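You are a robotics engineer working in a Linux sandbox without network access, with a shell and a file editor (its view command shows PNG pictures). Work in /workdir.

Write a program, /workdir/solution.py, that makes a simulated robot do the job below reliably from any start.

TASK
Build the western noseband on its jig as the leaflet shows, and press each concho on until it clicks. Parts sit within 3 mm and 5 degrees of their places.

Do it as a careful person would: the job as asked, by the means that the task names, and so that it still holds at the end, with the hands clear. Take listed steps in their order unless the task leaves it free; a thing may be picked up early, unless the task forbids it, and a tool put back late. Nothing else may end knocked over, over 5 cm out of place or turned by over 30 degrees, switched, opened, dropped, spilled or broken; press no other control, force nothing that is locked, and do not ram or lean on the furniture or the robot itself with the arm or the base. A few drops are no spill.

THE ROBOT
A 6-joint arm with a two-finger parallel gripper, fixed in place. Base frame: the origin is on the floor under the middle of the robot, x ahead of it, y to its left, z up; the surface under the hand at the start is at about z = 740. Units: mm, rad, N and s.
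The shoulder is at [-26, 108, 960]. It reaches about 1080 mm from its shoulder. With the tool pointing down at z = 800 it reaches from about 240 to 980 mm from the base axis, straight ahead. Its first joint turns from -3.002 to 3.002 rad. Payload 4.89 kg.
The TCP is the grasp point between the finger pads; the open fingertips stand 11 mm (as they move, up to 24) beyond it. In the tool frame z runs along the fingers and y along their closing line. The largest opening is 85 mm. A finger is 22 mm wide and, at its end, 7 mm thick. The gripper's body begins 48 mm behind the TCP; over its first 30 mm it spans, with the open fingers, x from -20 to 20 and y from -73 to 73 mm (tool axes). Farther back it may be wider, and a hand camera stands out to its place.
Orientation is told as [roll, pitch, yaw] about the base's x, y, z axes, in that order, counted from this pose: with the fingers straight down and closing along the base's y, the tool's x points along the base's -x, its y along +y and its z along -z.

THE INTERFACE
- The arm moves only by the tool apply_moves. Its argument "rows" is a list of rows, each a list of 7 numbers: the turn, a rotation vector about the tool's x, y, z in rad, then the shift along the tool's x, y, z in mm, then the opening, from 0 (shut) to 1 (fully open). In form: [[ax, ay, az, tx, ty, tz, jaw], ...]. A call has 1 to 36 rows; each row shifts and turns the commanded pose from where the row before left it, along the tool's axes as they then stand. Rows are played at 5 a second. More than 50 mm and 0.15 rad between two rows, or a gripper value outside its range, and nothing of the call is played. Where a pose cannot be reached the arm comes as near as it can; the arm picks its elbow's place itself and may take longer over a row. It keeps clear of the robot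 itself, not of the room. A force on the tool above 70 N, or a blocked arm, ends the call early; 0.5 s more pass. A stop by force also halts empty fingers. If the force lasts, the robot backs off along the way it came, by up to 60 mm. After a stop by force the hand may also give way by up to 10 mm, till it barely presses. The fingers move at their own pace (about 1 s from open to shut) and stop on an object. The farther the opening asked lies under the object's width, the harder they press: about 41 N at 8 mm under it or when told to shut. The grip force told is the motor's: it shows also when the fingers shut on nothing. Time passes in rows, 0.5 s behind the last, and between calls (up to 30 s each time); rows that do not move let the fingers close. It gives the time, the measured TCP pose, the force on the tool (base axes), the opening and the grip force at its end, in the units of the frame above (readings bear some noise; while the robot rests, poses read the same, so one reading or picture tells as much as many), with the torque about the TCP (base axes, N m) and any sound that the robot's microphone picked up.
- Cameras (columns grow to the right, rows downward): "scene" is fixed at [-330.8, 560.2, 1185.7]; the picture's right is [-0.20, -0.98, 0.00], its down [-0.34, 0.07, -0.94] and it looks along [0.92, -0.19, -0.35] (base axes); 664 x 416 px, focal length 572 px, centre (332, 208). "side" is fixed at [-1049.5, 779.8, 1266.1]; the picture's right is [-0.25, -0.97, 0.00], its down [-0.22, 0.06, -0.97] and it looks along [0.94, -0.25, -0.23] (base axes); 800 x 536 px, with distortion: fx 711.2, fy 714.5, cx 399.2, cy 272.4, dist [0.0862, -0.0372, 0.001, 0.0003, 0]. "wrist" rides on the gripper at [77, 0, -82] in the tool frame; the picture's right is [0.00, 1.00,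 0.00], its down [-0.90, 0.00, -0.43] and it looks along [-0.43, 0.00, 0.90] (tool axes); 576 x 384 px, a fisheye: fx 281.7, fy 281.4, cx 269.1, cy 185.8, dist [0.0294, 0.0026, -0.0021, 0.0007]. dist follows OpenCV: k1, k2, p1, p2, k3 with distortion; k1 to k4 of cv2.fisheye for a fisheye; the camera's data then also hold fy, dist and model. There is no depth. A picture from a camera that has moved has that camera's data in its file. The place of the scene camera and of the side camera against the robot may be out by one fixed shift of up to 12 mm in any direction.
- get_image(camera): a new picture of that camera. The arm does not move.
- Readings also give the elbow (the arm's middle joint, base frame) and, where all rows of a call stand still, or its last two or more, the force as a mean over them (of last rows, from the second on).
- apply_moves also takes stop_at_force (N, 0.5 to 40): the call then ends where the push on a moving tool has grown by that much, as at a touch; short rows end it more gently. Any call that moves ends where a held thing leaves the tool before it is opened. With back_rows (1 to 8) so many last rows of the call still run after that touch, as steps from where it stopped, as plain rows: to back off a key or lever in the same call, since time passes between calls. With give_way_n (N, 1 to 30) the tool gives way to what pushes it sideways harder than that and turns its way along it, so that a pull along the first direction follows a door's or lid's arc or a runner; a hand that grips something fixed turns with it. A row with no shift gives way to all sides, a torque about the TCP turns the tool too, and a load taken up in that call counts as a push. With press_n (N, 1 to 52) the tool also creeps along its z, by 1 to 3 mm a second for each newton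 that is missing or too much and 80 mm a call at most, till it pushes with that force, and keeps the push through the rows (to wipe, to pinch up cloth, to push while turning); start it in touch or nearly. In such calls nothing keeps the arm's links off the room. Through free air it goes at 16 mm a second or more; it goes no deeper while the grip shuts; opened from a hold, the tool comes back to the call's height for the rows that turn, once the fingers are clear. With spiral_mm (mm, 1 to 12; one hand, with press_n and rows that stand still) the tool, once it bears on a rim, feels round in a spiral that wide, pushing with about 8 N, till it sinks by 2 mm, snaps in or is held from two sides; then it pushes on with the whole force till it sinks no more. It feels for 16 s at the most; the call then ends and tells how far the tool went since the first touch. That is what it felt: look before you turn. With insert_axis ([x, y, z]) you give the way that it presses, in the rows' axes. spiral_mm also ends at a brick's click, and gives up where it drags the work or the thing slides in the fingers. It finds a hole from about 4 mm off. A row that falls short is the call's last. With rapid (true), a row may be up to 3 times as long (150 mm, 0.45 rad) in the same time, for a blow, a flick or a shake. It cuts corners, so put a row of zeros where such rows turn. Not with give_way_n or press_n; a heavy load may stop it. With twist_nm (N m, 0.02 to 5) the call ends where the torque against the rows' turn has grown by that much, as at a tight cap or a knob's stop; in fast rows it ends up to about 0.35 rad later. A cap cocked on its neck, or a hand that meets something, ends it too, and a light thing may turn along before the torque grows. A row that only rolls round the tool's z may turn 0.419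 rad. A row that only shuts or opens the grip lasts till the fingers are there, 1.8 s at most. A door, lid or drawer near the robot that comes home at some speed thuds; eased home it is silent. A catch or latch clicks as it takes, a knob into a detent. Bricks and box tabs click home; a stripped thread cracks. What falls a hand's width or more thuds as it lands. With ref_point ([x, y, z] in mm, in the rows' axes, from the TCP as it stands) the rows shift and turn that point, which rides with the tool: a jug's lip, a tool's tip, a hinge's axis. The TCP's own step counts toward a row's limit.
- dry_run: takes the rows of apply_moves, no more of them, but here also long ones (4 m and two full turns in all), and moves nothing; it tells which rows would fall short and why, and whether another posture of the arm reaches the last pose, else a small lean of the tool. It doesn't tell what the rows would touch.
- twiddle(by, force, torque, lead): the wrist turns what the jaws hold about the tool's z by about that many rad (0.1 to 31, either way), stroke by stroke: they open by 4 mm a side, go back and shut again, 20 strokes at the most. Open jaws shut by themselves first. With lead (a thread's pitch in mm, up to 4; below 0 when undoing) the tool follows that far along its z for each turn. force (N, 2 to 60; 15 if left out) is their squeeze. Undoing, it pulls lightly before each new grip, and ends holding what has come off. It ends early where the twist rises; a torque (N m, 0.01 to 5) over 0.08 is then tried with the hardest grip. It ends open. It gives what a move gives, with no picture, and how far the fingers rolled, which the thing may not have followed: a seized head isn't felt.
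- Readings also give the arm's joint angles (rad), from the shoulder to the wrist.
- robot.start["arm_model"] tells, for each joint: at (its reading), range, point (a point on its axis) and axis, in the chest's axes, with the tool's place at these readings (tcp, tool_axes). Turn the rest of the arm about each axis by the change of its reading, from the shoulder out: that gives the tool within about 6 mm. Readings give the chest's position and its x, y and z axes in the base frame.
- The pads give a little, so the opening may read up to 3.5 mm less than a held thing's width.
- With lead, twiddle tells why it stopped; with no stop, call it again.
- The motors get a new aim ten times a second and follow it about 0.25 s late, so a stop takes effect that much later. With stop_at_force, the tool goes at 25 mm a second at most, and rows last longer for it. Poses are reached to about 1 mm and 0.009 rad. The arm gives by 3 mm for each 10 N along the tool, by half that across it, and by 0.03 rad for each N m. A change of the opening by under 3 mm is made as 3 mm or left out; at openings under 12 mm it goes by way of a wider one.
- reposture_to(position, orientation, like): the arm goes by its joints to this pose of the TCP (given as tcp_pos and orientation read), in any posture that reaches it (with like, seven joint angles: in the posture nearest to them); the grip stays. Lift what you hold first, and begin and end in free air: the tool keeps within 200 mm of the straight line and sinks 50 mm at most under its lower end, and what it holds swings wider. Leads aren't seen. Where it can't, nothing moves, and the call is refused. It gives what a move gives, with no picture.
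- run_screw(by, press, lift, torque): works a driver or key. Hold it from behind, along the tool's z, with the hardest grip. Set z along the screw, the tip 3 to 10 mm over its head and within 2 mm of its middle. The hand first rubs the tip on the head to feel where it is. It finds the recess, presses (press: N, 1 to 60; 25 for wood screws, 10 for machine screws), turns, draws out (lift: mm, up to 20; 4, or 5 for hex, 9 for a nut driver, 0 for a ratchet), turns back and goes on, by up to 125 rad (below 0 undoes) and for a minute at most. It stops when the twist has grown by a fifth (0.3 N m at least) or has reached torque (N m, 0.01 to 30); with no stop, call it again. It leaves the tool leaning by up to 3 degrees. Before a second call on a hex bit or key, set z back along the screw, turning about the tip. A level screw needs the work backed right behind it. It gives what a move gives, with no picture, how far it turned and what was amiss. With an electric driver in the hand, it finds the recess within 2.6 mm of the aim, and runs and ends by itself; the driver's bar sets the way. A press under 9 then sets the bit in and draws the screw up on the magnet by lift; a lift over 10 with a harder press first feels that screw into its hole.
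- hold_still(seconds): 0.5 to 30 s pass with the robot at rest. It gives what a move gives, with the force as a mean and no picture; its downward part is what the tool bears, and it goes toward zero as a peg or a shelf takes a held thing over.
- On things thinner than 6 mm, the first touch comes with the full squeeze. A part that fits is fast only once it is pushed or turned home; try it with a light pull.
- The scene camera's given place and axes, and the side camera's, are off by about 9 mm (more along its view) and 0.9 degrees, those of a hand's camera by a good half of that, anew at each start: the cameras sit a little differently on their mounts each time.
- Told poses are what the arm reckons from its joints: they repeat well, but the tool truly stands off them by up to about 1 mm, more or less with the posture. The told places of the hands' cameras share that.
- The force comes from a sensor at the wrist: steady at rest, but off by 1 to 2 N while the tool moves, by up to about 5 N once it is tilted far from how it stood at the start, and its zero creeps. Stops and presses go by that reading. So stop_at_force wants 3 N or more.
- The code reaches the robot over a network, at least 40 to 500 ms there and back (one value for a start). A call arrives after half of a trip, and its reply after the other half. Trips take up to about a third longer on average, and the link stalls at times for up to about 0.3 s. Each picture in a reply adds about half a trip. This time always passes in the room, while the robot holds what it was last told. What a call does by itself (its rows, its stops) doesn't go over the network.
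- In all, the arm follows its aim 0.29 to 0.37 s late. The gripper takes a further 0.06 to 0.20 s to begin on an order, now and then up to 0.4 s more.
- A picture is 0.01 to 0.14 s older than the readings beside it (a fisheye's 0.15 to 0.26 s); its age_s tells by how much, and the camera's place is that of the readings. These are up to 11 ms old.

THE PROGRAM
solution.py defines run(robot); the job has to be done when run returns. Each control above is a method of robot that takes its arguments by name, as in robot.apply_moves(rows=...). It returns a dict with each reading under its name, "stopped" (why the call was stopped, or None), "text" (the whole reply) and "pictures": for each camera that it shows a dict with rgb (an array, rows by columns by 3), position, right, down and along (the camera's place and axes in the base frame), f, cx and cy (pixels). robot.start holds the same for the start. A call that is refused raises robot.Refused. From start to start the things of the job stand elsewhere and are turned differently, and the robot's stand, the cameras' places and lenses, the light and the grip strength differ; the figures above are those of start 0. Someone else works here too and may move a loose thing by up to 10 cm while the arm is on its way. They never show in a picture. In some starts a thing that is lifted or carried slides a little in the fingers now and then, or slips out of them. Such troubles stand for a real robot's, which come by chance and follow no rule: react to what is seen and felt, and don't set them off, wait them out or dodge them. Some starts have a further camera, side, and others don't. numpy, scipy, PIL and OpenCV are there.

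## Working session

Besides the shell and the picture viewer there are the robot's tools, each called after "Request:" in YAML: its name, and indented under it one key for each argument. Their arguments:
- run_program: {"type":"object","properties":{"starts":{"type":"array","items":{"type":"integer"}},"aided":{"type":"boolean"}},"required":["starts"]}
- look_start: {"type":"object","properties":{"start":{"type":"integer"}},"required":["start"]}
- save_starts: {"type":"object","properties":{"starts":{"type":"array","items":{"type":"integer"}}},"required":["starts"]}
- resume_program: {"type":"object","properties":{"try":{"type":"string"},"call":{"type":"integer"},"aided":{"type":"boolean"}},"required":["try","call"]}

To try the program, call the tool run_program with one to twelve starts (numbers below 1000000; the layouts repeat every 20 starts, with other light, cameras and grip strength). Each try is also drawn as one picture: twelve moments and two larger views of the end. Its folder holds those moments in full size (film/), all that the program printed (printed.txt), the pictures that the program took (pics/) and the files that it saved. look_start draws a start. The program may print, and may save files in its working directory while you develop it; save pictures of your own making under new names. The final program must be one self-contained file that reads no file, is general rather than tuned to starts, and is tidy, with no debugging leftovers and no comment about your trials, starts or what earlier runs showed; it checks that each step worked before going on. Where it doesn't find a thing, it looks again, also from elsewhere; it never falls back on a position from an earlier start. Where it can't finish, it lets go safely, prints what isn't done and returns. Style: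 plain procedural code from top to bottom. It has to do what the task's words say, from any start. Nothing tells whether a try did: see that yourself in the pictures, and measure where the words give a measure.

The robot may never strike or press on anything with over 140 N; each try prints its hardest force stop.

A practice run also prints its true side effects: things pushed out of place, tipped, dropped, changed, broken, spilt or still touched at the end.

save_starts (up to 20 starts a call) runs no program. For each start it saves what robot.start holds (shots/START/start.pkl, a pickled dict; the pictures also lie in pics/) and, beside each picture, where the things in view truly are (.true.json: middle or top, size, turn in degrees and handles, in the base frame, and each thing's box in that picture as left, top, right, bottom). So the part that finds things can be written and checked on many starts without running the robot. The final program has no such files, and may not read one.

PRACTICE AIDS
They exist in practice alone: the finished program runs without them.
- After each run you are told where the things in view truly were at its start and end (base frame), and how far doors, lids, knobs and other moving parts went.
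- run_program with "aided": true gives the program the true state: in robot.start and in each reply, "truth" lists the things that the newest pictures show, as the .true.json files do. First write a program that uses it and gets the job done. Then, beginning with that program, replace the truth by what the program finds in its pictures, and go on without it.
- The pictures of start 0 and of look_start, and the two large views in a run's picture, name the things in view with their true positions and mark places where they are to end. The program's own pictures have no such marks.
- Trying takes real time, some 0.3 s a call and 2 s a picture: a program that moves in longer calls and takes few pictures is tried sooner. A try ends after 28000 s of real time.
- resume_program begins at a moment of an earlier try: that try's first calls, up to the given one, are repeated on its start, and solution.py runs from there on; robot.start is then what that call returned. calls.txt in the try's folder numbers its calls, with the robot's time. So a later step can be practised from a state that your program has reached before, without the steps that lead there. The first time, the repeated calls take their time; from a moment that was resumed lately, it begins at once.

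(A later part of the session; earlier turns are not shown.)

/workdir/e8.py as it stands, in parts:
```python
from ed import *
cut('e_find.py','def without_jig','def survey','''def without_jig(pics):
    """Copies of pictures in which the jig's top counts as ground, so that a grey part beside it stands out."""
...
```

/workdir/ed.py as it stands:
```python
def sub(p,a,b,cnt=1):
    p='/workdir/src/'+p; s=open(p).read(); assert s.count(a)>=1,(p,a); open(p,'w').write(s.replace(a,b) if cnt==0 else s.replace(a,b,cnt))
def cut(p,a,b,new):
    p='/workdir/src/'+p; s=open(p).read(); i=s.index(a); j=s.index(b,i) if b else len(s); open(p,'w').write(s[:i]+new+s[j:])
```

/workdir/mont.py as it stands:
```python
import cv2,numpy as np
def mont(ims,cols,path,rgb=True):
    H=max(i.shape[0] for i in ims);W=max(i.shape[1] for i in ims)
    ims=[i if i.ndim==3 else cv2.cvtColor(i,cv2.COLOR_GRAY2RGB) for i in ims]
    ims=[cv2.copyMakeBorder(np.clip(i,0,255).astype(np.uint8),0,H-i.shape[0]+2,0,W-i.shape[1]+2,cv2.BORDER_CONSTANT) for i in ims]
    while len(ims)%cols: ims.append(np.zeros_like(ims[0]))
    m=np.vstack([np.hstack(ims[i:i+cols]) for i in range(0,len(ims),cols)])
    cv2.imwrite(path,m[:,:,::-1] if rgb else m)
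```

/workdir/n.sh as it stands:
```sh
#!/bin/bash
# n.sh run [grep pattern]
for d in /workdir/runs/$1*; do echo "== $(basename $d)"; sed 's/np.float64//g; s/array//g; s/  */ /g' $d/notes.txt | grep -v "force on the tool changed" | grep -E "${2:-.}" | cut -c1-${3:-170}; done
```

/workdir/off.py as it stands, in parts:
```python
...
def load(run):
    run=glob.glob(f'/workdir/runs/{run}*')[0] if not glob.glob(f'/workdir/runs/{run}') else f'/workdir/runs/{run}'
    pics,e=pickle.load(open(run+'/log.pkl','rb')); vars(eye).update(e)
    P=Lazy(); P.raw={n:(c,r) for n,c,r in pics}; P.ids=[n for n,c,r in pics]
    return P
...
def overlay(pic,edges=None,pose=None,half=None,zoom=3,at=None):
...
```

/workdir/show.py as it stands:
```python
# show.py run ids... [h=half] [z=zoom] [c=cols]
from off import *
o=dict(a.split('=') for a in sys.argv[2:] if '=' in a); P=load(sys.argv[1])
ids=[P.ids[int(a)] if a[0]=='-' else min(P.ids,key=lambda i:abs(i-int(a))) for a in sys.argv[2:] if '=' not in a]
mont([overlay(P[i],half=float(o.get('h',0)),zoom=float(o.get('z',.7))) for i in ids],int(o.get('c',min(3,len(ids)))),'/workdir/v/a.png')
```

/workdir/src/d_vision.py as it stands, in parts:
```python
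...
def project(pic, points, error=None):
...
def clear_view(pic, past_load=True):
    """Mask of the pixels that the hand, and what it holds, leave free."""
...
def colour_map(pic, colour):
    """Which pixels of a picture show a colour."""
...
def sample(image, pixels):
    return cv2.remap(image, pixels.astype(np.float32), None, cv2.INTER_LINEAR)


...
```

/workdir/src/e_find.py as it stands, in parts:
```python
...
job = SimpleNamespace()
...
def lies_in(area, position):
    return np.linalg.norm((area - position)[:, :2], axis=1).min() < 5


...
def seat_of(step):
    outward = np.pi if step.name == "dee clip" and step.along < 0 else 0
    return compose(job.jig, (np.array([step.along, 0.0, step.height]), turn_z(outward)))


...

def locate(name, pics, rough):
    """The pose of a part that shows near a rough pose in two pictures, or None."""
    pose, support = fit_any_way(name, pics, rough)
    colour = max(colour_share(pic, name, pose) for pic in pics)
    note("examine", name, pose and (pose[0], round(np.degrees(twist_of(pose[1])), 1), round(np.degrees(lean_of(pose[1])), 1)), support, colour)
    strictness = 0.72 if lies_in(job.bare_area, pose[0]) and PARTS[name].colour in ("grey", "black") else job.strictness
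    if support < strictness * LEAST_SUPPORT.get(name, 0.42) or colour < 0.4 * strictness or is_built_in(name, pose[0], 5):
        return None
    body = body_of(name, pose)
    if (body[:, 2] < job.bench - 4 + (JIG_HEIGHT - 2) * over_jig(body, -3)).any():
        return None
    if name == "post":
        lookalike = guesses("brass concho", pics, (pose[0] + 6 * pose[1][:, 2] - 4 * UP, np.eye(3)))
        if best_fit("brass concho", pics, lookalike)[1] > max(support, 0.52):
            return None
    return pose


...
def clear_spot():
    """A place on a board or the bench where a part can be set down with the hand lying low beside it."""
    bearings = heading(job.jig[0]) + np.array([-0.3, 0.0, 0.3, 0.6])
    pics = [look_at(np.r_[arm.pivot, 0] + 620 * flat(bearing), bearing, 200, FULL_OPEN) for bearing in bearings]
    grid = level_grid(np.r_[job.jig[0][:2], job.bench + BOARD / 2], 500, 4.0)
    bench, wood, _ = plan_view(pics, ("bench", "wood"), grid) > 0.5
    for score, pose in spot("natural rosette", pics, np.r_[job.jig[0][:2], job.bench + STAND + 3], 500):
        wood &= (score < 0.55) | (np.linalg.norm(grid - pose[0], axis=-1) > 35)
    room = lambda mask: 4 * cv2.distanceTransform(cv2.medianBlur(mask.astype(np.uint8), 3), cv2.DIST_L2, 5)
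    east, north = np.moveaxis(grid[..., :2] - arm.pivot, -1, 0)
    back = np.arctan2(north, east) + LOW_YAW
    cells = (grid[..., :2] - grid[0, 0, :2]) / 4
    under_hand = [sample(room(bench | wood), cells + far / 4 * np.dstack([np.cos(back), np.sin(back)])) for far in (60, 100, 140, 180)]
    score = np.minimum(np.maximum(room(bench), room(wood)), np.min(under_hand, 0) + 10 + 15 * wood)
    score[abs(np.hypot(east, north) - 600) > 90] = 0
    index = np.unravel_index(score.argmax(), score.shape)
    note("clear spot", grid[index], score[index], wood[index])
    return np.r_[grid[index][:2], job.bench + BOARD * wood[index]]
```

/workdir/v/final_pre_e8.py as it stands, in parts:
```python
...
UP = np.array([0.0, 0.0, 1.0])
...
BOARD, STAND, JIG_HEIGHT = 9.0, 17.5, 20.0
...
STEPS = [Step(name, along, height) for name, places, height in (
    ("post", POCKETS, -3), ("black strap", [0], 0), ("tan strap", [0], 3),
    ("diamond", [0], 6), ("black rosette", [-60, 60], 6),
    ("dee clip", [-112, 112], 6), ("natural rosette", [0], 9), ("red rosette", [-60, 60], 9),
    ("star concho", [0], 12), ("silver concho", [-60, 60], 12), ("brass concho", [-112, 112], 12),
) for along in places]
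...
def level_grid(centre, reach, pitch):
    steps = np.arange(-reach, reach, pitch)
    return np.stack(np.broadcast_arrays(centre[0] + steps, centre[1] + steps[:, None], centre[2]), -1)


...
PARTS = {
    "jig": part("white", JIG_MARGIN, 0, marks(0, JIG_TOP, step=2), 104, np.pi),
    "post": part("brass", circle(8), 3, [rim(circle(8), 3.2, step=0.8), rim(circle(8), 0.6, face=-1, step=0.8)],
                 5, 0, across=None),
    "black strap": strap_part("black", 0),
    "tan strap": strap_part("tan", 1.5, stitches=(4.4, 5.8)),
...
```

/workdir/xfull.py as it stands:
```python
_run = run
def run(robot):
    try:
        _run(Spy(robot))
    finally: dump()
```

View /workdir/v/a.png

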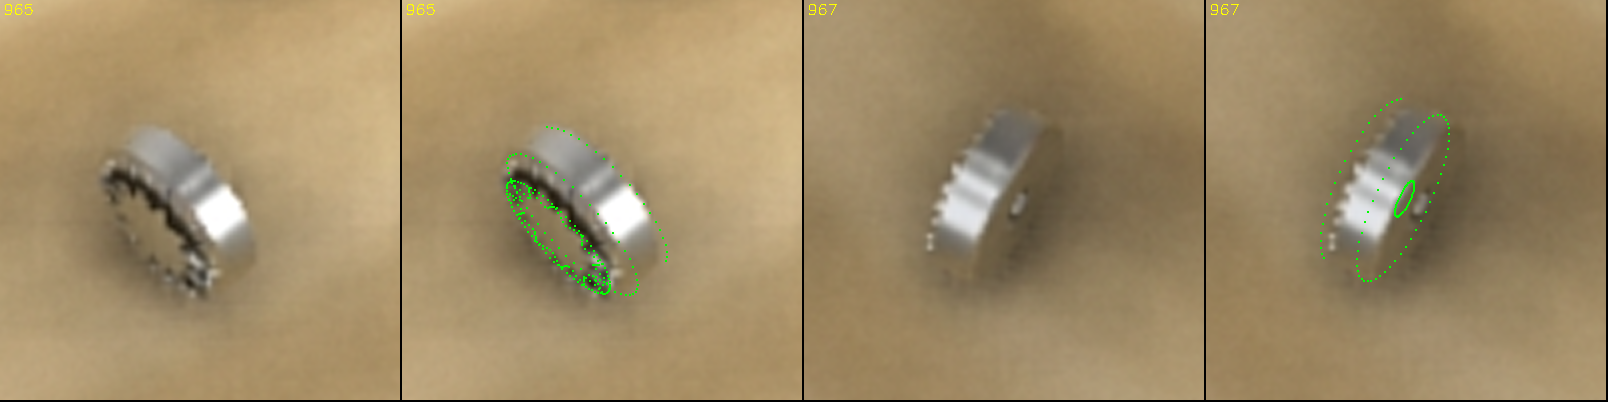

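```bash
cd /workdir && cat > e9.py <<'EOF'
from ed import *
sub('e_find.py','''def locate(name''','''def strictness_for(name, pose):
    """A poorer sight will do where only a fallen part can lie, most of all for a concho whose faces mirror the ground."""
    if not lies_in(job.bare_area, pose[0]):
        return job.strictness
    if "concho" in name and abs(pose[1][2, 2]) < 0.3:
        return 0.5
    return 0.72 if PARTS[name].colour in ("grey", "black") else job.strictness


def locate(name''')
sub('e_find.py','''    strictness = 0.72 if lies_in(job.bare_area, pose[0]) and PARTS[name].colour in ("grey", "black") else job.strictness
''','''    strictness = strictness_for(name, pose)
''')
sub('e_find.py','''    return np.r_[grid[index][:2], job.bench + BOARD * wood[index]]
''','''    job.bare_area = np.vstack([job.bare_area, *level_grid(grid[index], 25, 5.0)])
    return np.r_[grid[index][:2], job.bench + BOARD * wood[index]]
''')
EOF
python3 e9.py && python3 t35.py | head -6 && ./build.sh xfull.py
```

```text
examine black rosette (array([505.15, 453.26, 755.13]), np.float64(15.3), np.float64(45.0)) 0.56 1.00
  -> True 7.4s
examine silver concho (array([266.  , 646.53, 764.66]), np.float64(-31.5), np.float64(91.0)) 0.26 0.42
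  -> True 4.6s
examine star concho (array([724.43, 362.51, 754.8 ]), np.float64(100.9), np.float64(0.0)) 0.22 0.57
  -> False 3.7s
built
```

Request:
run_program:
  starts: [100,101,102,103,104,105]

```text
start 100: the program ran to its end; ended at 1159 s after 563 calls; force stops 0; side effects: none; picture: runs/031_start100/film.png
truly, at the start (base frame, mm): noseband jig middle [621.0, 322.0, 750.0], turned 21.0 degrees; rivet post middle [294.0, 460.0, 750.0], turned -148.0 degrees; rivet post middle [443.0, 462.0, 759.0], turned 118.0 degrees; rivet post middle [284.0, 610.0, 759.0], turned 47.0 degrees; rivet post middle [375.0, 397.0, 759.0], turned 37.0 degrees; rivet post middle [426.0, 426.0, 759.0], turned -33.0 degrees; black backing strap middle [483.0, 660.0, 760.0], turned -45.0 degrees; tan stitched strap middle [908.0, 212.0, 760.0], turned -42.0 degrees; turquoise diamond middle [850.0, 148.0, 759.0], turned -42.0 degrees; black rosette middle [357.0, 664.0, 759.0], turned -45.0 degrees; black rosette middle [778.0, 214.0, 759.0], turned -42.0 degrees; red rosette middle [422.0, 599.0, 759.0], turned -45.0 degrees; red rosette middle [923.0, 83.0, 759.0], turned -42.0 degrees; natural rosette middle [487.0, 534.0, 759.0], turned -45.0 degrees; dee clip middle [330.0, 580.0, 761.0], turned -45.0 degrees; dee clip middle [408.0, 503.0, 761.0], turned -45.0 degrees
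truly, at the end (base frame, mm): noseband jig middle [621.0, 322.0, 750.0], turned 21.0 degrees; rivet post middle [565.0, 302.0, 767.0], turned -180.0 degrees; rivet post middle [678.0, 343.0, 767.0], turned 96.0 degrees; rivet post middle [517.0, 283.0, 767.0], turned 9.0 degrees; rivet post middle [621.0, 323.0, 767.0], turned 14.0 degrees; rivet post middle [726.0, 362.0, 767.0], turned -55.0 degrees; black backing strap middle [621.0, 323.0, 762.0], turned 20.0 degrees; tan stitched strap middle [621.0, 323.0, 765.0], turned 20.0 degrees; turquoise diamond middle [622.0, 323.0, 768.0], turned 20.0 degrees; black rosette middle [678.0, 344.0, 768.0], turned -99.0 degrees; black rosette middle [565.0, 302.0, 768.0], turned -17.0 degrees; red rosette middle [565.0, 302.0, 771.0], turned -76.0 degrees; red rosette middle [678.0, 344.0, 771.0], turned -18.0 degrees; natural rosette middle [621.0, 323.0, 771.0], turned -59.0 degrees; dee clip middle [740.0, 367.0, 770.0], turned 20.0 degrees; dee clip middle [502.0, 278.0, 770.0], turned -158.0 degrees
The noseband is complete.

start 101: the program ran to its end; ended at 952 s after 560 calls; force stops 0; side effects: none; picture: runs/031_start101/film.png
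truly, at the start (base frame, mm): noseband jig middle [605.0, 562.0, 750.0], turned -45.0 degrees; rivet post middle [201.0, 691.0, 750.0], turned 1.0 degrees; rivet post middle [245.0, 786.0, 759.0], turned -67.0 degrees; rivet post middle [311.0, 693.0, 759.0], turned -60.0 degrees; rivet post middle [332.0, 611.0, 759.0], turned -108.0 degrees; rivet post middle [380.0, 615.0, 759.0], turned -180.0 degrees; black backing strap middle [448.0, 837.0, 760.0], turned -45.0 degrees; tan stitched strap middle [888.0, 367.0, 760.0], turned -48.0 degrees; turquoise diamond middle [824.0, 310.0, 759.0], turned -48.0 degrees; black rosette middle [322.0, 841.0, 759.0], turned -45.0 degrees; black rosette middle [759.0, 383.0, 759.0], turned -48.0 degrees; red rosette middle [387.0, 776.0, 759.0], turned -45.0 degrees; red rosette middle [889.0, 237.0, 759.0], turned -48.0 degrees; natural rosette middle [452.0, 711.0, 759.0], turned -45.0 degrees; dee clip middle [295.0, 757.0, 761.0], turned -45.0 degrees; dee clip middle [373.0, 679.0, 761.0], turned -45.0 degrees
truly, at the end (base frame, mm): noseband jig middle [605.0, 562.0, 750.0], turned -45.0 degrees; rivet post middle [526.0, 642.0, 767.0], turned -24.0 degrees; rivet post middle [562.0, 605.0, 767.0], turned -93.0 degrees; rivet post middle [605.0, 563.0, 767.0], turned -80.0 degrees; rivet post middle [647.0, 519.0, 767.0], turned -131.0 degrees; rivet post middle [683.0, 483.0, 767.0], turned 157.0 degrees; black backing strap middle [605.0, 562.0, 762.0], turned -45.0 degrees; tan stitched strap middle [605.0, 562.0, 765.0], turned -45.0 degrees; turquoise diamond middle [604.0, 563.0, 768.0], turned -45.0 degrees; black rosette middle [647.0, 520.0, 768.0], turned -164.0 degrees; black rosette middle [562.0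, 605.0, 768.0], turned 55.0 degrees; red rosette middle [562.0, 605.0, 771.0], turned 35.0 degrees; red rosette middle [647.0, 520.0, 771.0], turned -106.0 degrees; natural rosette middle [604.0, 562.0, 771.0], turned 36.0 degrees; dee clip middle [695.0, 472.0, 770.0], turned -44.0 degrees; dee clip middle [515.0, 652.0, 770.0], turned 136.0 degrees
The noseband is complete.

start 102: the program ran to its end; ended at 1119 s after 648 calls; force stops 0; side effects: none; picture: runs/031_start102/film.png
truly, at the start (base frame, mm): noseband jig middle [593.0, 501.0, 750.0], turned 36.0 degrees; rivet post middle [244.0, 640.0, 745.0], turned 148.0 degrees; rivet post middle [224.0, 726.0, 759.0], turned 28.0 degrees; rivet post middle [331.0, 560.0, 750.0], turned 18.0 degrees; rivet post middle [317.0, 649.0, 759.0], turned -172.0 degrees; rivet post middle [289.0, 701.0, 759.0], turned -147.0 degrees; black backing strap middle [448.0, 837.0, 760.0], turned -45.0 degrees; tan stitched strap middle [854.0, 405.0, 760.0], turned -44.0 degrees; turquoise diamond middle [794.0, 343.0, 759.0], turned -44.0 degrees; black rosette middle [322.0, 841.0, 759.0], turned -45.0 degrees; black rosette middle [724.0, 412.0, 759.0], turned -44.0 degrees; red rosette middle [387.0, 776.0, 759.0], turned -45.0 degrees; red rosette middle [865.0, 275.0, 759.0], turned -44.0 degrees; natural rosette middle [452.0, 711.0, 759.0], turned -45.0 degrees; dee clip middle [295.0, 757.0, 761.0], turned -45.0 degrees; dee clip middle [373.0, 679.0, 761.0], turned -45.0 degrees
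truly, at the end (base frame, mm): noseband jig middle [593.0, 501.0, 750.0], turned 36.0 degrees; rivet post middle [544.0, 466.0, 767.0], turned -3.0 degrees; rivet post middle [502.0, 435.0, 767.0], turned -7.0 degrees; rivet post middle [684.0, 567.0, 767.0], turned -4.0 degrees; rivet post middle [642.0, 536.0, 767.0], turned 161.0 degrees; rivet post middle [593.0, 501.0, 767.0], turned -177.0 degrees; black backing strap middle [593.0, 501.0, 762.0], turned 36.0 degrees; tan stitched strap middle [593.0, 501.0, 765.0], turned 36.0 degrees; turquoise diamond middle [594.0, 501.0, 768.0], turned 36.0 degrees; black rosette middle [642.0, 535.0, 768.0], turned -63.0 degrees; black rosette middle [544.0, 466.0, 768.0], turned -44.0 degrees; red rosette middle [642.0, 536.0, 771.0], turned -63.0 degrees; red rosette middle [544.0, 466.0, 771.0], turned -26.0 degrees; natural rosette middle [593.0, 501.0, 771.0], turned -65.0 degrees; dee clip middle [489.0, 427.0, 770.0], turned -144.0 degrees; dee clip middle [696.0, 575.0, 770.0], turned 35.0 degrees
post: the jig was moved
The noseband is complete.

start 103: the program ran to its end; ended at 1240 s after 587 calls; force stops 0; side effects: none; picture: runs/031_start103/film.png
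truly, at the start (base frame, mm): noseband jig middle [668.0, 351.0, 750.0], turned -115.0 degrees; rivet post middle [322.0, 500.0, 750.0], turned -70.0 degrees; rivet post middle [367.0, 443.0, 745.0], turned -72.0 degrees; rivet post middle [272.0, 605.0, 759.0], turned -113.0 degrees; rivet post middle [470.0, 468.0, 759.0], turned 143.0 degrees; rivet post middle [412.0, 496.0, 759.0], turned -80.0 degrees; black backing strap middle [518.0, 695.0, 760.0], turned -45.0 degrees; tan stitched strap middle [950.0, 264.0, 760.0], turned -45.0 degrees; turquoise diamond middle [889.0, 203.0, 759.0], turned -45.0 degrees; black rosette middle [392.0, 699.0, 759.0], turned -45.0 degrees; black rosette middle [820.0, 272.0, 759.0], turned -45.0 degrees; red rosette middle [458.0, 634.0, 759.0], turned -45.0 degrees; red rosette middle [958.0, 134.0, 759.0], turned -45.0 degrees; natural rosette middle [523.0, 569.0, 759.0], turned -45.0 degrees; dee clip middle [366.0, 616.0, 761.0], turned -45.0 degrees; dee clip middle [443.0, 538.0, 761.0], turned -45.0 degrees
truly, at the end (base frame, mm): noseband jig middle [668.0, 351.0, 750.0], turned -115.0 degrees; rivet post middle [693.0, 405.0, 767.0], turned -100.0 degrees; rivet post middle [643.0, 296.0, 767.0], turned -111.0 degrees; rivet post middle [714.0, 452.0, 767.0], turned -149.0 degrees; rivet post middle [621.0, 249.0, 767.0], turned 122.0 degrees; rivet post middle [668.0, 351.0, 767.0], turned -104.0 degrees; black backing strap middle [668.0, 351.0, 762.0], turned -115.0 degrees; tan stitched strap middle [667.0, 351.0, 765.0], turned -115.0 degrees; turquoise diamond middle [668.0, 351.0, 768.0], turned -114.0 degrees; black rosette middle [643.0, 296.0, 768.0], turned -54.0 degrees; black rosette middle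 [693.0, 405.0, 768.0], turned 5.0 degrees; red rosette middle [693.0, 405.0, 771.0], turned -54.0 degrees; red rosette middle [643.0, 296.0, 771.0], turned 5.0 degrees; natural rosette middle [668.0, 351.0, 771.0], turned -15.0 degrees; dee clip middle [614.0, 236.0, 770.0], turned -115.0 degrees; dee clip middle [721.0, 466.0, 770.0], turned 65.0 degrees
The noseband is complete.

start 104: the program ran to its end; ended at 982 s after 590 calls; force stops 0; side effects: none; picture: runs/031_start104/film.png
truly, at the start (base frame, mm): noseband jig middle [596.0, 383.0, 750.0], turned 51.0 degrees; rivet post middle [154.0, 589.0, 745.0], turned 78.0 degrees; rivet post middle [361.0, 515.0, 759.0], turned 33.0 degrees; rivet post middle [248.0, 498.0, 745.0], turned 77.0 degrees; rivet post middle [211.0, 672.0, 759.0], turned -140.0 degrees; rivet post middle [279.0, 593.0, 759.0], turned -164.0 degrees; black backing strap middle [412.0, 730.0, 760.0], turned -45.0 degrees; tan stitched strap middle [840.0, 274.0, 760.0], turned -45.0 degrees; turquoise diamond middle [779.0, 214.0, 759.0], turned -45.0 degrees; black rosette middle [286.0, 735.0, 759.0], turned -45.0 degrees; black rosette middle [710.0, 283.0, 759.0], turned -45.0 degrees; red rosette middle [351.0, 670.0, 759.0], turned -45.0 degrees; red rosette middle [849.0, 144.0, 759.0], turned -45.0 degrees; natural rosette middle [416.0, 605.0, 759.0], turned -45.0 degrees; dee clip middle [260.0, 651.0, 761.0], turned -45.0 degrees; dee clip middle [337.0, 573.0, 761.0], turned -45.0 degrees
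truly, at the end (base frame, mm): noseband jig middle [596.0, 383.0, 750.0], turned 51.0 degrees; rivet post middle [525.0, 295.0, 767.0], turned 111.0 degrees; rivet post middle [666.0, 470.0, 767.0], turned 20.0 degrees; rivet post middle [633.0, 429.0, 767.0], turned 111.0 degrees; rivet post middle [559.0, 336.0, 767.0], turned 173.0 degrees; rivet post middle [610.0, 373.0, 764.0], turned -116.0 degrees; black backing strap middle [610.0, 375.0, 774.0], turned -128.0 degrees; tan stitched strap middle [840.0, 274.0, 760.0], turned -45.0 degrees; turquoise diamond middle [779.0, 214.0, 759.0], turned -45.0 degrees; black rosette middle [286.0, 735.0, 759.0], turned -45.0 degrees; black rosette middle [710.0, 283.0, 759.0], turned -45.0 degrees; red rosette middle [351.0, 670.0, 759.0], turned -45.0 degrees; red rosette middle [849.0, 144.0, 759.0], turned -45.0 degrees; natural rosette middle [418.0, 605.0, 759.0], turned -45.0 degrees; dee clip middle [260.0, 651.0, 761.0], turned -45.0 degrees; dee clip middle [337.0, 573.0, 761.0], turned -45.0 degrees
black strap: the part slipped out of the fingers
black strap: the fingers missed the part
Stopped: the black strap could not be fitted. Not done: black strap, tan strap, diamond, black rosette, black rosette, dee clip, dee clip, natural rosette, red rosette, red rosette, star concho, silver concho, silver concho, brass concho, brass concho

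start 105: the program ran to its end; ended at 1133 s after 600 calls; force stops 0; side effects: none; picture: runs/031_start105/film.png
truly, at the start (base frame, mm): noseband jig middle [640.0, 456.0, 750.0], turned -45.0 degrees; rivet post middle [227.0, 598.0, 752.0], turned 176.0 degrees; rivet post middle [327.0, 497.0, 750.0], turned -166.0 degrees; rivet post middle [304.0, 542.0, 759.0], turned 74.0 degrees; rivet post middle [441.0, 512.0, 759.0], turned -86.0 degrees; rivet post middle [266.0, 669.0, 759.0], turned -100.0 degrees; black backing strap middle [483.0, 730.0, 760.0], turned -45.0 degrees; tan stitched strap middle [917.0, 276.0, 760.0], turned -46.0 degrees; turquoise diamond middle [855.0, 217.0, 759.0], turned -46.0 degrees; black rosette middle [357.0, 735.0, 759.0], turned -45.0 degrees; black rosette middle [787.0, 288.0, 759.0], turned -46.0 degrees; red rosette middle [422.0, 670.0, 759.0], turned -45.0 degrees; red rosette middle [923.0, 146.0, 759.0], turned -46.0 degrees; natural rosette middle [487.0, 605.0, 759.0], turned -45.0 degrees; dee clip middle [330.0, 651.0, 761.0], turned -45.0 degrees; dee clip middle [408.0, 573.0, 761.0], turned -45.0 degrees
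truly, at the end (base frame, mm): noseband jig middle [640.0, 456.0, 750.0], turned -45.0 degrees; rivet post middle [561.0, 536.0, 767.0], turned 84.0 degrees; rivet post middle [683.0, 414.0, 767.0], turned 166.0 degrees; rivet post middle [640.0, 456.0, 767.0], turned 45.0 degrees; rivet post middle [720.0, 377.0, 767.0], turned -109.0 degrees; rivet post middle [597.0, 498.0, 767.0], turned -130.0 degrees; black backing strap middle [640.0, 456.0, 762.0], turned -45.0 degrees; tan stitched strap middle [640.0, 456.0, 765.0], turned -45.0 degrees; turquoise diamond middle [640.0, 456.0, 768.0], turned 135.0 degrees; black rosette middle [683.0, 414.0, 768.0], turned -145.0 degrees; black rosette middle [597.0, 499.0, 768.0], turned -125.0 degrees; red rosette middle [597.0, 499.0, 771.0], turned -145.0 degrees; red rosette middle [682.0, 414.0, 771.0], turned -85.0 degrees; natural rosette middle [640.0, 456.0, 771.0], turned -145.0 degrees; dee clip middle [550.0, 546.0, 770.0], turned 135.0 degrees; dee clip middle [730.0, 367.0, 770.0], turned -46.0 degrees
The noseband is complete.
```

```bash
cd /workdir && ./n.sh 031_start104 . 190 | sed -n '/black strap/,$p' | head -90
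```

```text
[199] ---- Step(name='black strap', along=0, height=0)
[199] candidates black strap [(0.89, 415, 726), (0.28, 331, 840), (0.25, 498, 612)]
[203] examine black strap (([412.7 , 730.4 , 758.79]), (135.3), (0.0)) 0.78 1.00
[208] gripped black strap [412.91 730.93 771.6 ] o[0.002, -0.005, 2.363] F[0.7, 0.8, 0.0] w73.9/27.3 [412.7 730.4 771.29] None
[211] ! [463.11 589.23 800.6 ] o[-0.002, -0.003, 2.365] F[0.4, 1.0, -0.5] w4.8/1.6 ['stopped in row 8: the held thing left the tool; the commanded pose is now the measured one']
[211] MISHAP the part slipped out of the fingers
[217] candidates black strap [(1.41, 452, 635), (0.54, 331, 707)]
[221] examine black strap (([455.88, 629.79, 757.44]), (137.2), (7.7)) 0.79 1.00
[224] felt 2.52 [1.0, 0.7, 0.6]
[226] gripped black strap [457.89 629.8 771.74] o[0.07, -0.121, 2.391] F[0.1, 0.2, 7.9] w73.9/27.4 [457.52 629.38 769.83] 2.52
[233] jig [0.76 0.03 0. ] -0.06 [0.92]
[233] in hand 0 [ 1.25 0.35 -0.35] [-0.09 -0.05 -0.04] [0.87 0.87 0.87]
[238] felt 18.54 [0.7, 0.6, 1.8]
[239] felt 18.44 [0.6, 0.7, 1.3]
[239] down [ -0.22 0.55 -13.44]
[245] examine black strap (([596.94, 383.19, 770.8 ]), (51.6), (14.8)) 0.80 1.00
[245] seated? [ 0.26 -0.05 10.76] 0.12 14.84
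[248] felt 4.49 [1.2, 0.2, 1.1]
[250] gripped black strap [593.19 386.63 785.07] o[-0.26, 0.007, 0.899] F[0.9, 2.2, 3.7] w73.9/27.8 [594.52 385.28 782.88] 4.49
[254] jig [0.45 0.01 0. ] -0.03 [0.92]
[254] in hand 0 [ 0.3 0.26 -0.37] [0. 0.12 0.11] [0.85 0.86 0.86]
[259] felt 18.23 [0.2, 0.6, 1.6]
[260] felt 17.83 [0.5, 0.9, 0.6]
[260] down [ -0.52 0.13 -12.83]
[266] examine black strap (([597.32, 383.41, 770.59]), (51.4), (15.4)) 0.77 1.00
[266] seated? [ 0.56 -0.22 10.55] -0.08 15.37
[269] felt 4.92 [0.9, -0.2, 0.8]
[271] gripped black strap [593.93 387.36 785.26] o[-0.267, -0.002, 0.902] F[-1.8, 1.7, 3.7] w73.7/27.4 [594.74 385.48 782.64] 4.92
[275] jig [ 0.36 -0.09 0. ] -0.01 [0.92]
[275] in hand 0 [ 0.15 0.31 -0.4 ] [-0.02 -0.13 -0.31] [0.84 0.84 0.84]
[280] felt 18.24 [0.4, 0.3, 1.2]
[281] felt 17.14 [0.9, 0.2, -0.4]
[281] down [ -0.08 0.39 -12.14]
[287] examine black strap (([597.52, 383.6 , 770.52]), (51.8), (15.1)) 0.77 1.00
[287] seated? [ 0.74 -0.23 10.48] 0.29 15.11
[290] felt 5.06 [1.0, 0.0, 0.5]
[292] gripped black strap [594.16 386.87 785.14] o[-0.264, -0.003, 0.904] F[-1.6, 0.4, 4.2] w73.9/27.5 [594.96 385.61 782.59] 5.06
[296] jig [ 0.13 -0.14 0. ] -0.02 [0.88]
[296] in hand 0 [-0.25 0.27 -0.39] [0.01 0.14 0.05] [0.85 0.85 0.85]
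[298] felt 17.94 [0.4, 0.4, 1.8]
[299] felt 17.74 [0.3, 0.6, 0.9]
[299] down [ -0.31 0.17 -12.74]
[305] examine black strap (([597.32, 383.7 , 770.65]), (51.5), (14.9)) 0.77 1.00
[305] seated? [ 0.65 0.02 10.61] 0.01 14.87
[308] felt 4.60 [1.0, 0.2, 0.5]
[310] gripped black strap [593.63 386.77 784.93] o[-0.258, -0.005, 0.895] F[-1.7, 1.2, 4.3] w73.7/27.5 [594.81 385.69 782.73] 4.60
[314] jig [ 0.24 -0.09 0. ] -0.01 [0.95]
[314] in hand 0 [ 0.32 0.29 -0.16] [-0.02 0.01 -0.01] [0.85 0.85 0.85]
[319] felt 18.51 [0.7, 0.4, 1.6]
[320] felt 18.31 [0.7, 0.2, 0.8]
[320] down [ -0.32 -0.6 -13.31]
[326] examine black strap (([597.89, 383.21, 771.41]), (50.8), (13.1)) 0.78 1.00
[326] seated? [ 0.57 -0.7 11.37] -0.72 13.15
[329] felt 2.63 [1.0, 1.0, 0.3]
[331] gripped black strap [594.64 384.46 784.32] o[-0.219, -0.068, 0.892] F[-1.6, 2.8, 5.5] w73.9/27.6 [595.28 384.33 783.58] 2.63
[335] jig [ 0.17 -0.16 0. ] -0.01 [0.91]
[335] in hand 0 [ 0.97 -0.23 0.24] [ 0.18 3.04 -0.85] [0.74 0.67 0.82]
[337] felt 17.86 [0.6, 0.5, 1.3]
[338] felt 17.86 [0.2, 0.4, 1.7]
[338] down [ -1.12 0.02 -12.82]
[344] examine black strap (([597.48, 383.51, 770.56]), (51.5), (14.7)) 0.78 1.00
[344] seated? [ 0.51 -0.16 10.52] 0.01 14.69
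[347] felt 4.47 [1.1, 0.3, 0.1]
[349] gripped black strap [594.12 387.27 784.91] o[-0.253, 0.009, 0.896] F[-1.5, 1.3, 3.4] w73.7/28.4 [595.09 385.58 782.65] 4.47
[353] jig [0.13 0.04 0. ] 0.02 [0.83]
[353] in hand 0 [-0.39 0.27 -0.29] [-0.01 -0.32 -0.09] [0.84 0.84 0.84]
[358] felt 18.14 [0.9, 0.6, 2.1]
[359] felt 17.24 [0.4, 0.8, -0.2]
[359] down [ -0.12 -0.3 -12.25]
[365] examine black strap (([597.74, 383.15, 770.95]), (51.6), (15.3)) 0.77 1.00
[365] seated? [ 0.35 -0.6 10.91] 0.09 15.35
[369] felt 4.65 [1.0, 0.1, 0.7]
[371] gripped black strap [594.78 386.95 785.44] o[-0.267, -0.003, 0.896] F[-1.5, 1.1, 4.4] w73.7/27.5 [595.15 385.21 783. ] 4.65
[375] jig [ 0.15 -0.2 0. ] -0.00 [0.87]
[375] in hand 0 [ 0.21 0.29 -0.18] [-0.01 -0.1 -0.04] [0.84 0.84 0.84]
[378] felt 18.36 [0.5, 0.7, 1.6]
[379] felt 18.06 [0.4, 0.3, 1.2]
[379] down [ -0.77 0.42 -13.06]
[385] examine black strap (([597.64, 383.68, 770.63]), (51.4), (15.3)) 0.79 1.00
[385] seated? [ 0.67 -0.14 10.59] -0.10 15.28
[388] felt 4.89 [0.8, 0.3, 0.4]
[390] gripped black strap [593.65 387.37 785.18] o[-0.26, -0.007, 0.897] F[0.2, 0.4, 3.2] w73.7/27.4 [595.06 385.72 782.69] 4.89
[394] jig [0.16 0.24 0. ] -0.02 [0.88]
[394] in hand 0 [ 0.48 0.37 -0.21] [-0.05 -0.08 -0.26] [0.86 0.86 0.86]
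[398] felt 18.16 [0.2, 0.9, 1.3]
[399] felt 17.76 [0.1, 0.9, 1.0]
[399] down [ -0.8 0.26 -12.76]
[405] examine black strap (([597.39, 384.07, 770.55]), (51.6), (15.0)) 0.80 1.00
[405] seated? [ 0.78 0.24 10.51] 0.12 15.00
[408] felt 4.72 [0.3, 0.7, 0.3]
```

```bash
cd /workdir && ./n.sh 031_start104 . 190 | sed -n '/name=.post., along=0/,/black strap/p' | head -70; python3 show.py 031_start104 191 193 197 199 233 243 z=0.8 c=3
```

```text
[100] ---- Step(name='post', along=0, height=-3)
[104] examine post (([278.88, 592.8 , 749.44]), (0.0), (0.0)) 0.66 1.00
[110] gripped post [280.36 597.87 781.24] o[0.0, 0.0, 1.218] F[0.7, 0.8, 0.4] w4.8/25.6 [280.61 597.49 781.34] None
[114] jig [-0. -0.33 0. ] -0.04 [0.97]
[114] in hand 0 [0.39 0.04 0.08] [ 0.01 -0.05 0. ] [0.5 0.48 0.56]
[117] felt 5.35 [1.2, 0.4, 0.7]
[117] down [-0.12 0.1 -0.35]
[123] examine post (([596.35, 383.19, 756.99]), (51.5), (0.0)) 0.59 0.99
[123] seated? [ 0.14 0.17 -0.05] 0.00 0.00
[123] ---- Step(name='post', along=60, height=-3)
[127] examine post (([256.08, 505.39, 748.06]), (5.9), (108.6)) 0.59 1.00
[135] clear spot [308.4 526.97 744.54] 47.23 True
[139] gripped post [243.44 492.51 763.73] o[-0.003, 0.0, 0.775] F[0.5, 0.8, -0.4] w4.8/25.0 [243.31 492.86 764.34] None
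[144] felt 10.52 [0.3, -0.8, -2.1]
[144] stand [-0.06 0.77 -4.48] [0.3, -0.8, -2.1]
[151] examine post (([309.63, 526.23, 749.15]), (0.0), (0.0)) 0.65 1.00
[155] gripped post [311.36 530.76 781.54] o[0.0, 0.0, 1.131] F[0.4, 0.6, -0.1] w4.8/24.7 [311.78 530.74 781.04] None
[159] jig [ 0.27 -0.47 0. ] -0.03 [0.97]
[159] in hand 0 [0.35 0.05 0.05] [0.01 0.01 0. ] [0.51 0.51 0.54]
[164] felt 4.79 [0.6, 0.9, -0.1]
[164] down [ 0.26 -0.5 0.21]
[170] examine post (([633.83, 429.7 , 757.06]), (51.5), (0.0)) 0.60 1.00
[170] seated? [-0.2 -0.08 0.02] 0.00 0.00
[170] ---- Step(name='post', along=112, height=-3)
[174] examine post (([361.09, 515.36, 749.17]), (0.0), (0.0)) 0.67 1.00
[179] gripped post [363.76 519.39 781.2 ] o[0.003, 0.0, 1.044] F[0.3, 1.3, 0.1] w4.8/24.7 [363.62 519.68 781.06] None
[183] jig [-0.2 -0.31 0. ] -0.03 [0.97]
[183] in hand 0 [0.45 0.04 0.07] [0.01 0.04 0. ] [0.49 0.51 0.57]
[187] felt 4.87 [0.5, 0.9, 0.8]
[187] down [ 0.2 -0.31 0.13]
[193] examine post (([666.44, 470.35, 757.09]), (51.5), (0.0)) 0.61 1.00
[193] seated? [-0.03 -0.21 0.05] 0.00 0.00
[199] jig [ 0.17 -0.19 0. ] 0.14 [0.94]
[199] check post [0.57] 0.99
[199] seated? [ 0.1 -0.11 -0. ] 0.00 0.00
[199] check post [0.67] 1.00
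[199] seated? [0.06 0.19 0. ] 0.00 0.00
[199] check post [0.59] 1.00
[199] seated? [ 0.29 -0.13 0.12] 0.00 0.00
[199] check post [0.67] 1.00
[199] seated? [-0.06 -0.42 0.28] 0.00 0.00
[199] check post [0.7] 0.99
[199] seated? [ 0.06 -0.27 0.19] 0.00 0.00
[199] ---- Step(name='black strap', along=0, height=0)
```

View /workdir/v/a.png

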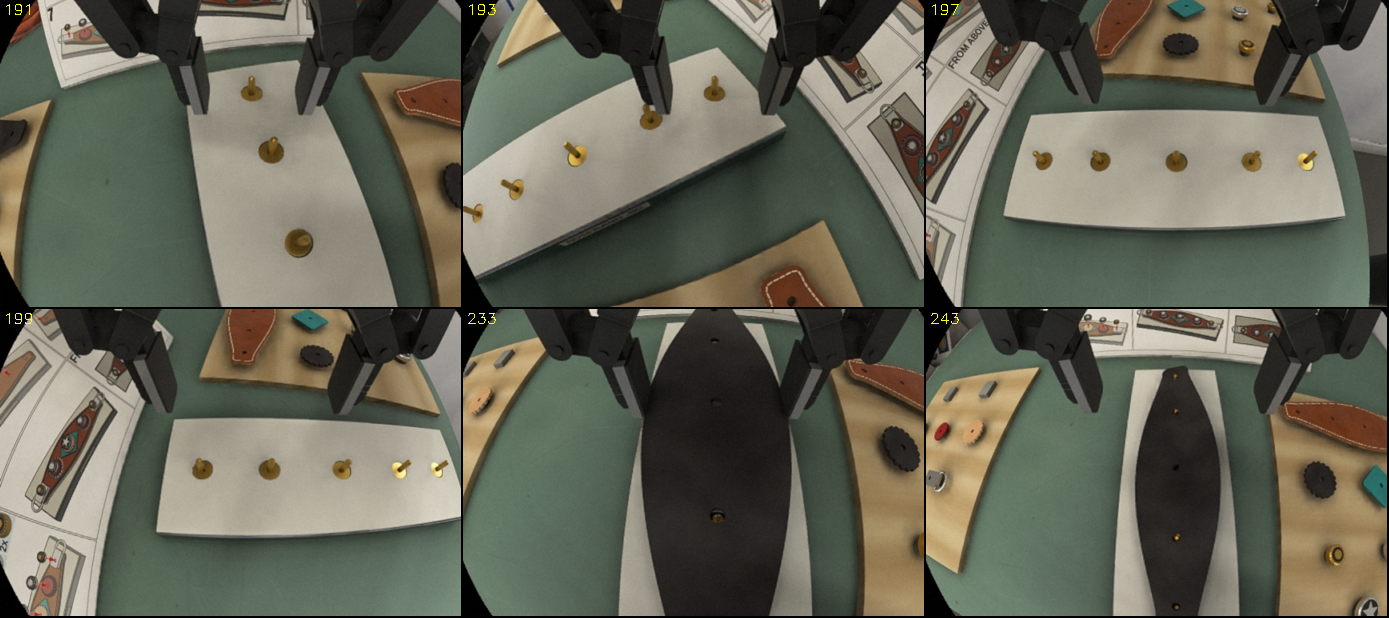

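```bash
cd /workdir && python3 -c "
from off import *
P=load('031_start104'); print([i for i in P.ids if 195<i<260])
ims=[overlay(P[i],zoom=.8) for i in P.ids if 210<i<234]
ims+= [overlay(P[i],half=60,zoom=2.56,at=(596,383,770)) for i in (233,243,245)]
mont(ims[:5],3,'v/a.png'); mont(ims[5:],3,'v/b.png')
"; sed -n 205,240p runs/031_start104/calls.txt | cut -c1-150
```

```text
[197, 199, 201, 203, 215, 217, 219, 221, 233, 243, 245, 254]
205 371.5 s apply_moves
206 373.4 s apply_moves
207 374.6 s apply_moves
208 376.6 s apply_moves
209 377.8 s apply_moves
210 378.8 s apply_moves
211 381.2 s apply_moves
212 383.6 s apply_moves
213 384.5 s apply_moves
214 387.9 s apply_moves
215 388.0 s get_image
216 389.9 s apply_moves
217 389.9 s get_image
218 392.7 s apply_moves
219 392.8 s get_image
220 396.3 s apply_moves
221 396.4 s get_image
222 400.3 s apply_moves
223 402.0 s apply_moves
224 404.2 s apply_moves
225 405.3 s apply_moves
226 407.4 s apply_moves
227 408.5 s apply_moves
228 409.7 s apply_moves
229 413.6 s apply_moves
230 416.8 s apply_moves
231 417.8 s apply_moves
232 419.5 s apply_moves
233 419.6 s get_image
234 421.1 s apply_moves
235 422.2 s apply_moves
236 423.4 s apply_moves
237 424.6 s apply_moves
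238 426.1 s apply_moves
239 427.4 s apply_moves
240 429.0 s apply_moves
```

View /workdir/v/a.png

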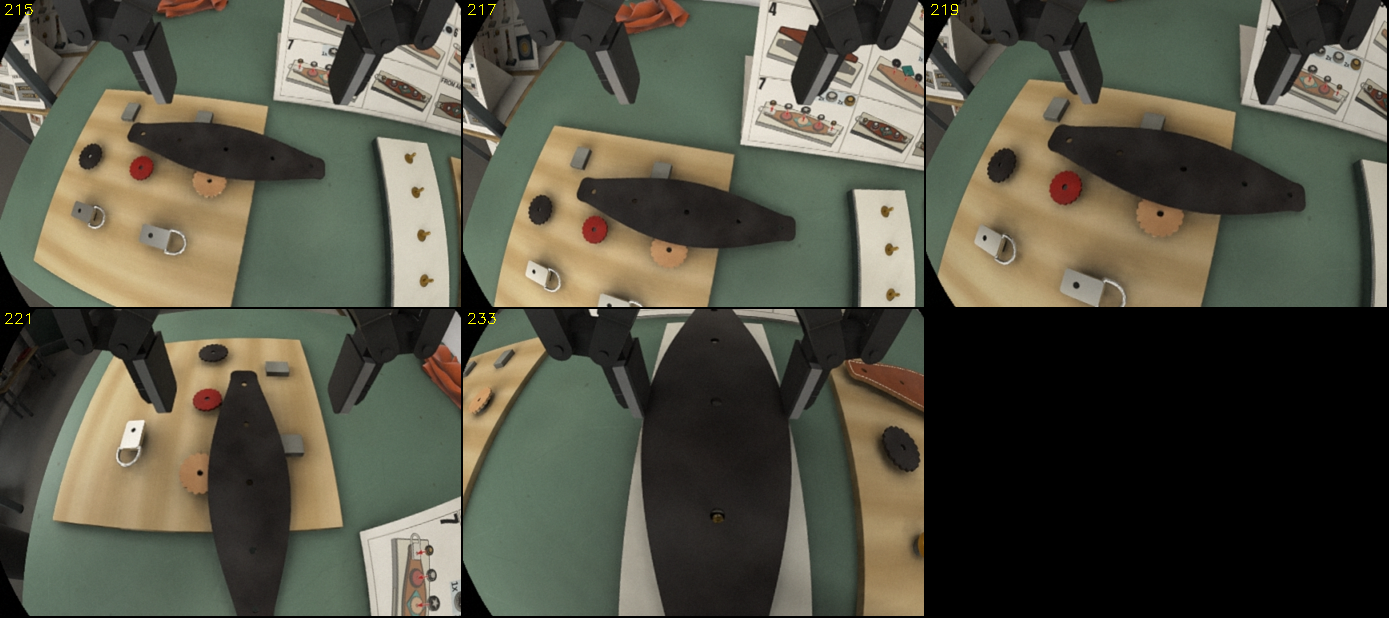

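```bash
cd /workdir && cat > t37.py <<'EOF'
import glob,re,numpy as np
n=0
for f in sorted(glob.glob('runs/0[23]*/notes.txt')):
    name=None
    for l in open(f):
        if '----' in l: name=re.search(r"name='(.*?)'",l)[1]
        m=re.search(r'in hand (\d) \[(.*?)\] \[(.*?)\] \[(.*?)\]',l)
        if m:
            n+=1; s=np.array(m[2].split(),float); r=np.array(m[3].split(),float)
            if m[1]!='0' or abs(r).max()>1.5: print(f.split('/')[1],name,m[1],s,r,m[4])
print(n)
EOF
python3 t37.py | tail -50
cat > t38.py <<'EOF'
from t35 import *
import re
for d in sorted(glob.glob('runs/03[01]*'))+sorted(glob.glob('runs/029*')):
    run=d.split('/')[1]; L_=open(d+'/notes.txt').read()
    m=re.search(r"\[(\d+)\] ---- Step\(name='tan strap'",L_)
    c=int(m[1]) if m else 245
    P=load(run); st=pickle.load(open(d+'/states.pkl','rb')); e,j,a=pickle.loads(st[max(k for k in st if k<=c)]); vars(job).update(j)
    ids=[i for i in P.ids if i<=c][-2:]
    out=[]
    for step in STEPS[:5]:
        row=[]
        for i in ids:
            pic=P[i]; px=project(pic,seat_of(step)[0]+np.arange(10,18.1,1)[:,None]*UP)[None]
            sh=sample(clear_view(pic),px)
            row.append('%.1f/%.1f'%tuple((sh*sample(im,px)).sum()/max(sh.sum(),1) for im in (colour_map(pic,'brass'),1-colour_map(pic,'black'))) if sh.sum() else '   -   ')
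        out.append(' '.join(row))
    print(run,' | '.join(out))
EOF
python3 t38.py
```

```text
020_start61 black rosette 2 [-0.04  0.18  0.1 ] [-0.05  0.14 -9.56] 0.33 0.35 0.84
020_start65 dee clip 0 [-0.19  0.21  0.06] [-0.01  0.68 -1.52] 0.68 0.68 0.73
020_start66 black rosette 0 [-0.11  0.05  0.03] [-0.01  0.01  5.43] 0.82 0.82 0.83
020_start66 red rosette 0 [ 0.04  0.13 -0.07] [-0.02 -0.22  5.07] 0.73 0.75 0.79
020_start69 diamond 0 [ 0.63 -0.04 -0.2 ] [-0.07 -0.52  1.73] 0.81 0.82 0.83
020_start71 post 1 [-2.74 -0.04  1.05] [-0.   -0.15 -0.  ] 0.41 0.57 0.62
021_start61 diamond 0 [ 0.63  0.02 -0.41] [-0.07 -0.77  1.54] 0.8  0.85 0.86
021_start61 natural rosette 0 [ 0.22  0.07 -0.25] [-0.01 -0.54 -5.46] 0.82 0.84 0.86
021_start61 red rosette 0 [ 0.01 -0.02 -0.09] [ 0.02 -0.09 -5.07] 0.72 0.7  0.78
021_start72 diamond 0 [ 1.   -0.04 -0.33] [-0.08 -0.51  2.04] 0.81 0.83 0.86
021_start73 diamond 0 [ 0.9   0.04 -0.45] [-0.07 -1.    1.72] 0.76 0.81 0.83
021_start73 dee clip 0 [ 0.47  0.05 -0.34] [-0.01 -0.52 -1.54] 0.66 0.67 0.69
021_start74 diamond 0 [ 0.64 -0.04 -0.38] [-0.09 -0.7   1.56] 0.78 0.81 0.84
021_start74 black rosette 0 [ 0.23  0.07 -0.04] [-0.09 -0.19  5.47] 0.78 0.78 0.8 
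021_start74 black rosette 1 [ 0.24  0.04 -9.49] [ 0.01 -0.58 -4.61] 0.09 0.81 0.79
021_start74 black rosette 1 [ 0.12  0.06 -9.34] [ 0.01 -0.62 -4.64] 0.09 0.81 0.79
021_start74 black rosette 1 [ 0.26  0.05 -9.5 ] [ 0.02 -0.55 -4.63] 0.08 0.8  0.77
023_start74 black rosette 1 [ 0.17  0.02 -0.4 ] [-0.01 -0.07 -8.42] 0.31 0.76 0.82
023_start77 diamond 0 [ 0.72 -0.08 -0.11] [-0.09 -0.23  2.36] 0.75 0.78 0.8 
023_start79 dee clip 1 [-4.25 -0.03  5.99] [0.01 0.9  0.1 ] 0.53 0.69 0.7 
028_start83 diamond 0 [ 1.23 -0.03 -0.02] [ 0.07 -0.66 -2.02] 0.84 0.86 0.86
028_start84 diamond 0 [ 0.6   0.07 -0.47] [-0.08 -0.76  1.88] 0.76 0.81 0.85
028_start86 black rosette 0 [2.03 0.18 0.21] [-0.   -0.38 -1.59] 0.78 0.78 0.79
029_start84 diamond 0 [ 0.87  0.03 -0.13] [ 0.07 -0.4  -2.12] 0.81 0.84 0.85
029_start87 diamond 0 [ 1.53 -0.01  0.04] [-0.04 -0.29  2.1 ] 0.85 0.87 0.87
029_start90 diamond 0 [ 0.35  0.01 -0.24] [-0.1  -0.27  2.41] 0.78 0.8  0.84
029_start90 black rosette 0 [0.66 0.14 0.15] [-0.05 -0.27  4.74] 0.77 0.77 0.77
029_start90 red rosette 0 [ 0.64  0.04 -0.18] [ 0.02 -0.38 -3.34] 0.69 0.73 0.74
030_start92 dee clip 0 [ 0.14 -0.   -0.1 ] [-0.01 -0.09 -1.64] 0.64 0.64 0.69
030_start93 silver concho 1 [3.36 0.2  0.26] [ 0.04  0.09 -1.26] 0.46 0.72 0.73
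031_start100 diamond 0 [ 0.89 -0.03 -0.19] [-0.07 -0.59  1.64] 0.75 0.79 0.82
031_start101 diamond 0 [ 1.17  0.1  -0.44] [-0.07 -0.84  1.97] 0.78 0.83 0.86
031_start102 post 1 [-2.49 -0.    1.71] [-0.   -0.15  0.  ] 0.41 0.55 0.63
031_start102 diamond 0 [ 1.38 -0.03 -0.29] [-0.07 -0.88  2.41] 0.82 0.86 0.86
031_start102 black rosette 2 [-0.24  0.04 -0.56] [-0.1   0.05  8.85] 0.31 0.46 0.76
031_start102 natural rosette 0 [ 0.4   0.05 -0.12] [ 0.   -0.34 -5.74] 0.88 0.89 0.9 
031_start103 diamond 0 [ 0.76 -0.02 -0.3 ] [-0.1  -0.65  1.76] 0.74 0.76 0.78
031_start104 black strap 0 [ 0.97 -0.23  0.24] [ 0.18  3.04 -0.85] 0.74 0.67 0.82
031_start105 diamond 0 [ 1.07  0.01 -0.26] [-0.07 -0.8   2.08] 0.76 0.8  0.81
650
030_start87    -       -    |    -    1.0/1.0 |    -    1.0/1.0 |    -    1.0/1.0 |    -    0.0/0.4
030_start91 1.0/1.0 1.0/1.0 | 0.6/1.0 0.9/1.0 | 1.0/1.0 0.8/1.0 | 1.0/1.0 0.9/1.0 | 0.9/1.0 1.0/1.0
030_start92 1.0/1.0 1.0/1.0 | 1.0/1.0 1.0/1.0 | 1.0/1.0 1.0/1.0 | 1.0/1.0 0.9/1.0 | 1.0/1.0 1.0/1.0
030_start93 0.9/1.0 1.0/1.0 | 1.0/1.0 0.9/1.0 | 0.9/1.0 1.0/1.0 | 1.0/1.0 1.0/1.0 | 1.0/1.0 0.9/1.0
031_start100 1.0/1.0 1.0/1.0 | 1.0/1.0 1.0/1.0 | 1.0/1.0 0.8/1.0 | 0.9/1.0 0.9/1.0 | 0.9/1.0 1.0/1.0
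031_start101 1.0/1.0 1.0/1.0 | 1.0/1.0 1.0/1.0 | 0.9/1.0 1.0/1.0 | 1.0/1.0 1.0/1.0 |    -    1.0/1.0
031_start102 0.9/1.0 1.0/1.0 | 0.7/1.0 0.9/1.0 | 1.0/1.0 0.8/1.0 | 1.0/1.0 1.0/1.0 | 1.0/1.0 1.0/1.0
031_start103 1.0/1.0 0.9/1.0 | 0.9/1.0 0.9/1.0 | 1.0/1.0 1.0/1.0 | 1.0/1.0 1.0/1.0 | 1.0/1.0 1.0/1.0
031_start104 0.3/1.0 0.7/0.8 | 1.0/1.0 0.7/1.0 | 0.0/0.0 0.0/0.3 | 0.4/0.7 0.8/1.0 | 0.4/0.7 0.7/0.9
031_start105 0.9/1.0 1.0/1.0 | 0.9/1.0 1.0/1.0 | 0.9/1.0 0.8/1.0 | 1.0/1.0 1.0/1.0 | 0.0/1.0 0.9/1.0
029_start84    -    1.0/1.0 | 0.0/1.0 0.9/1.0 | 1.0/1.0 1.0/1.0 | 1.0/1.0 1.0/1.0 | 1.0/1.0 1.0/1.0
029_start87 0.2/1.0 0.9/1.0 | 1.0/1.0 0.9/1.0 | 1.0/1.0 1.0/1.0 | 1.0/1.0 0.9/1.0 | 1.0/1.0 0.9/1.0
029_start88 1.0/1.0    -    |    -    1.0/1.0 |    -    1.0/1.0 | 0.0/1.0 0.0/1.0 |    -    0.0/1.0
029_start90 1.0/1.0 1.0/1.0 | 1.0/1.0 0.8/1.0 | 1.0/1.0 0.9/1.0 | 0.6/1.0 1.0/1.0 | 0.7/1.0 1.0/1.0
```

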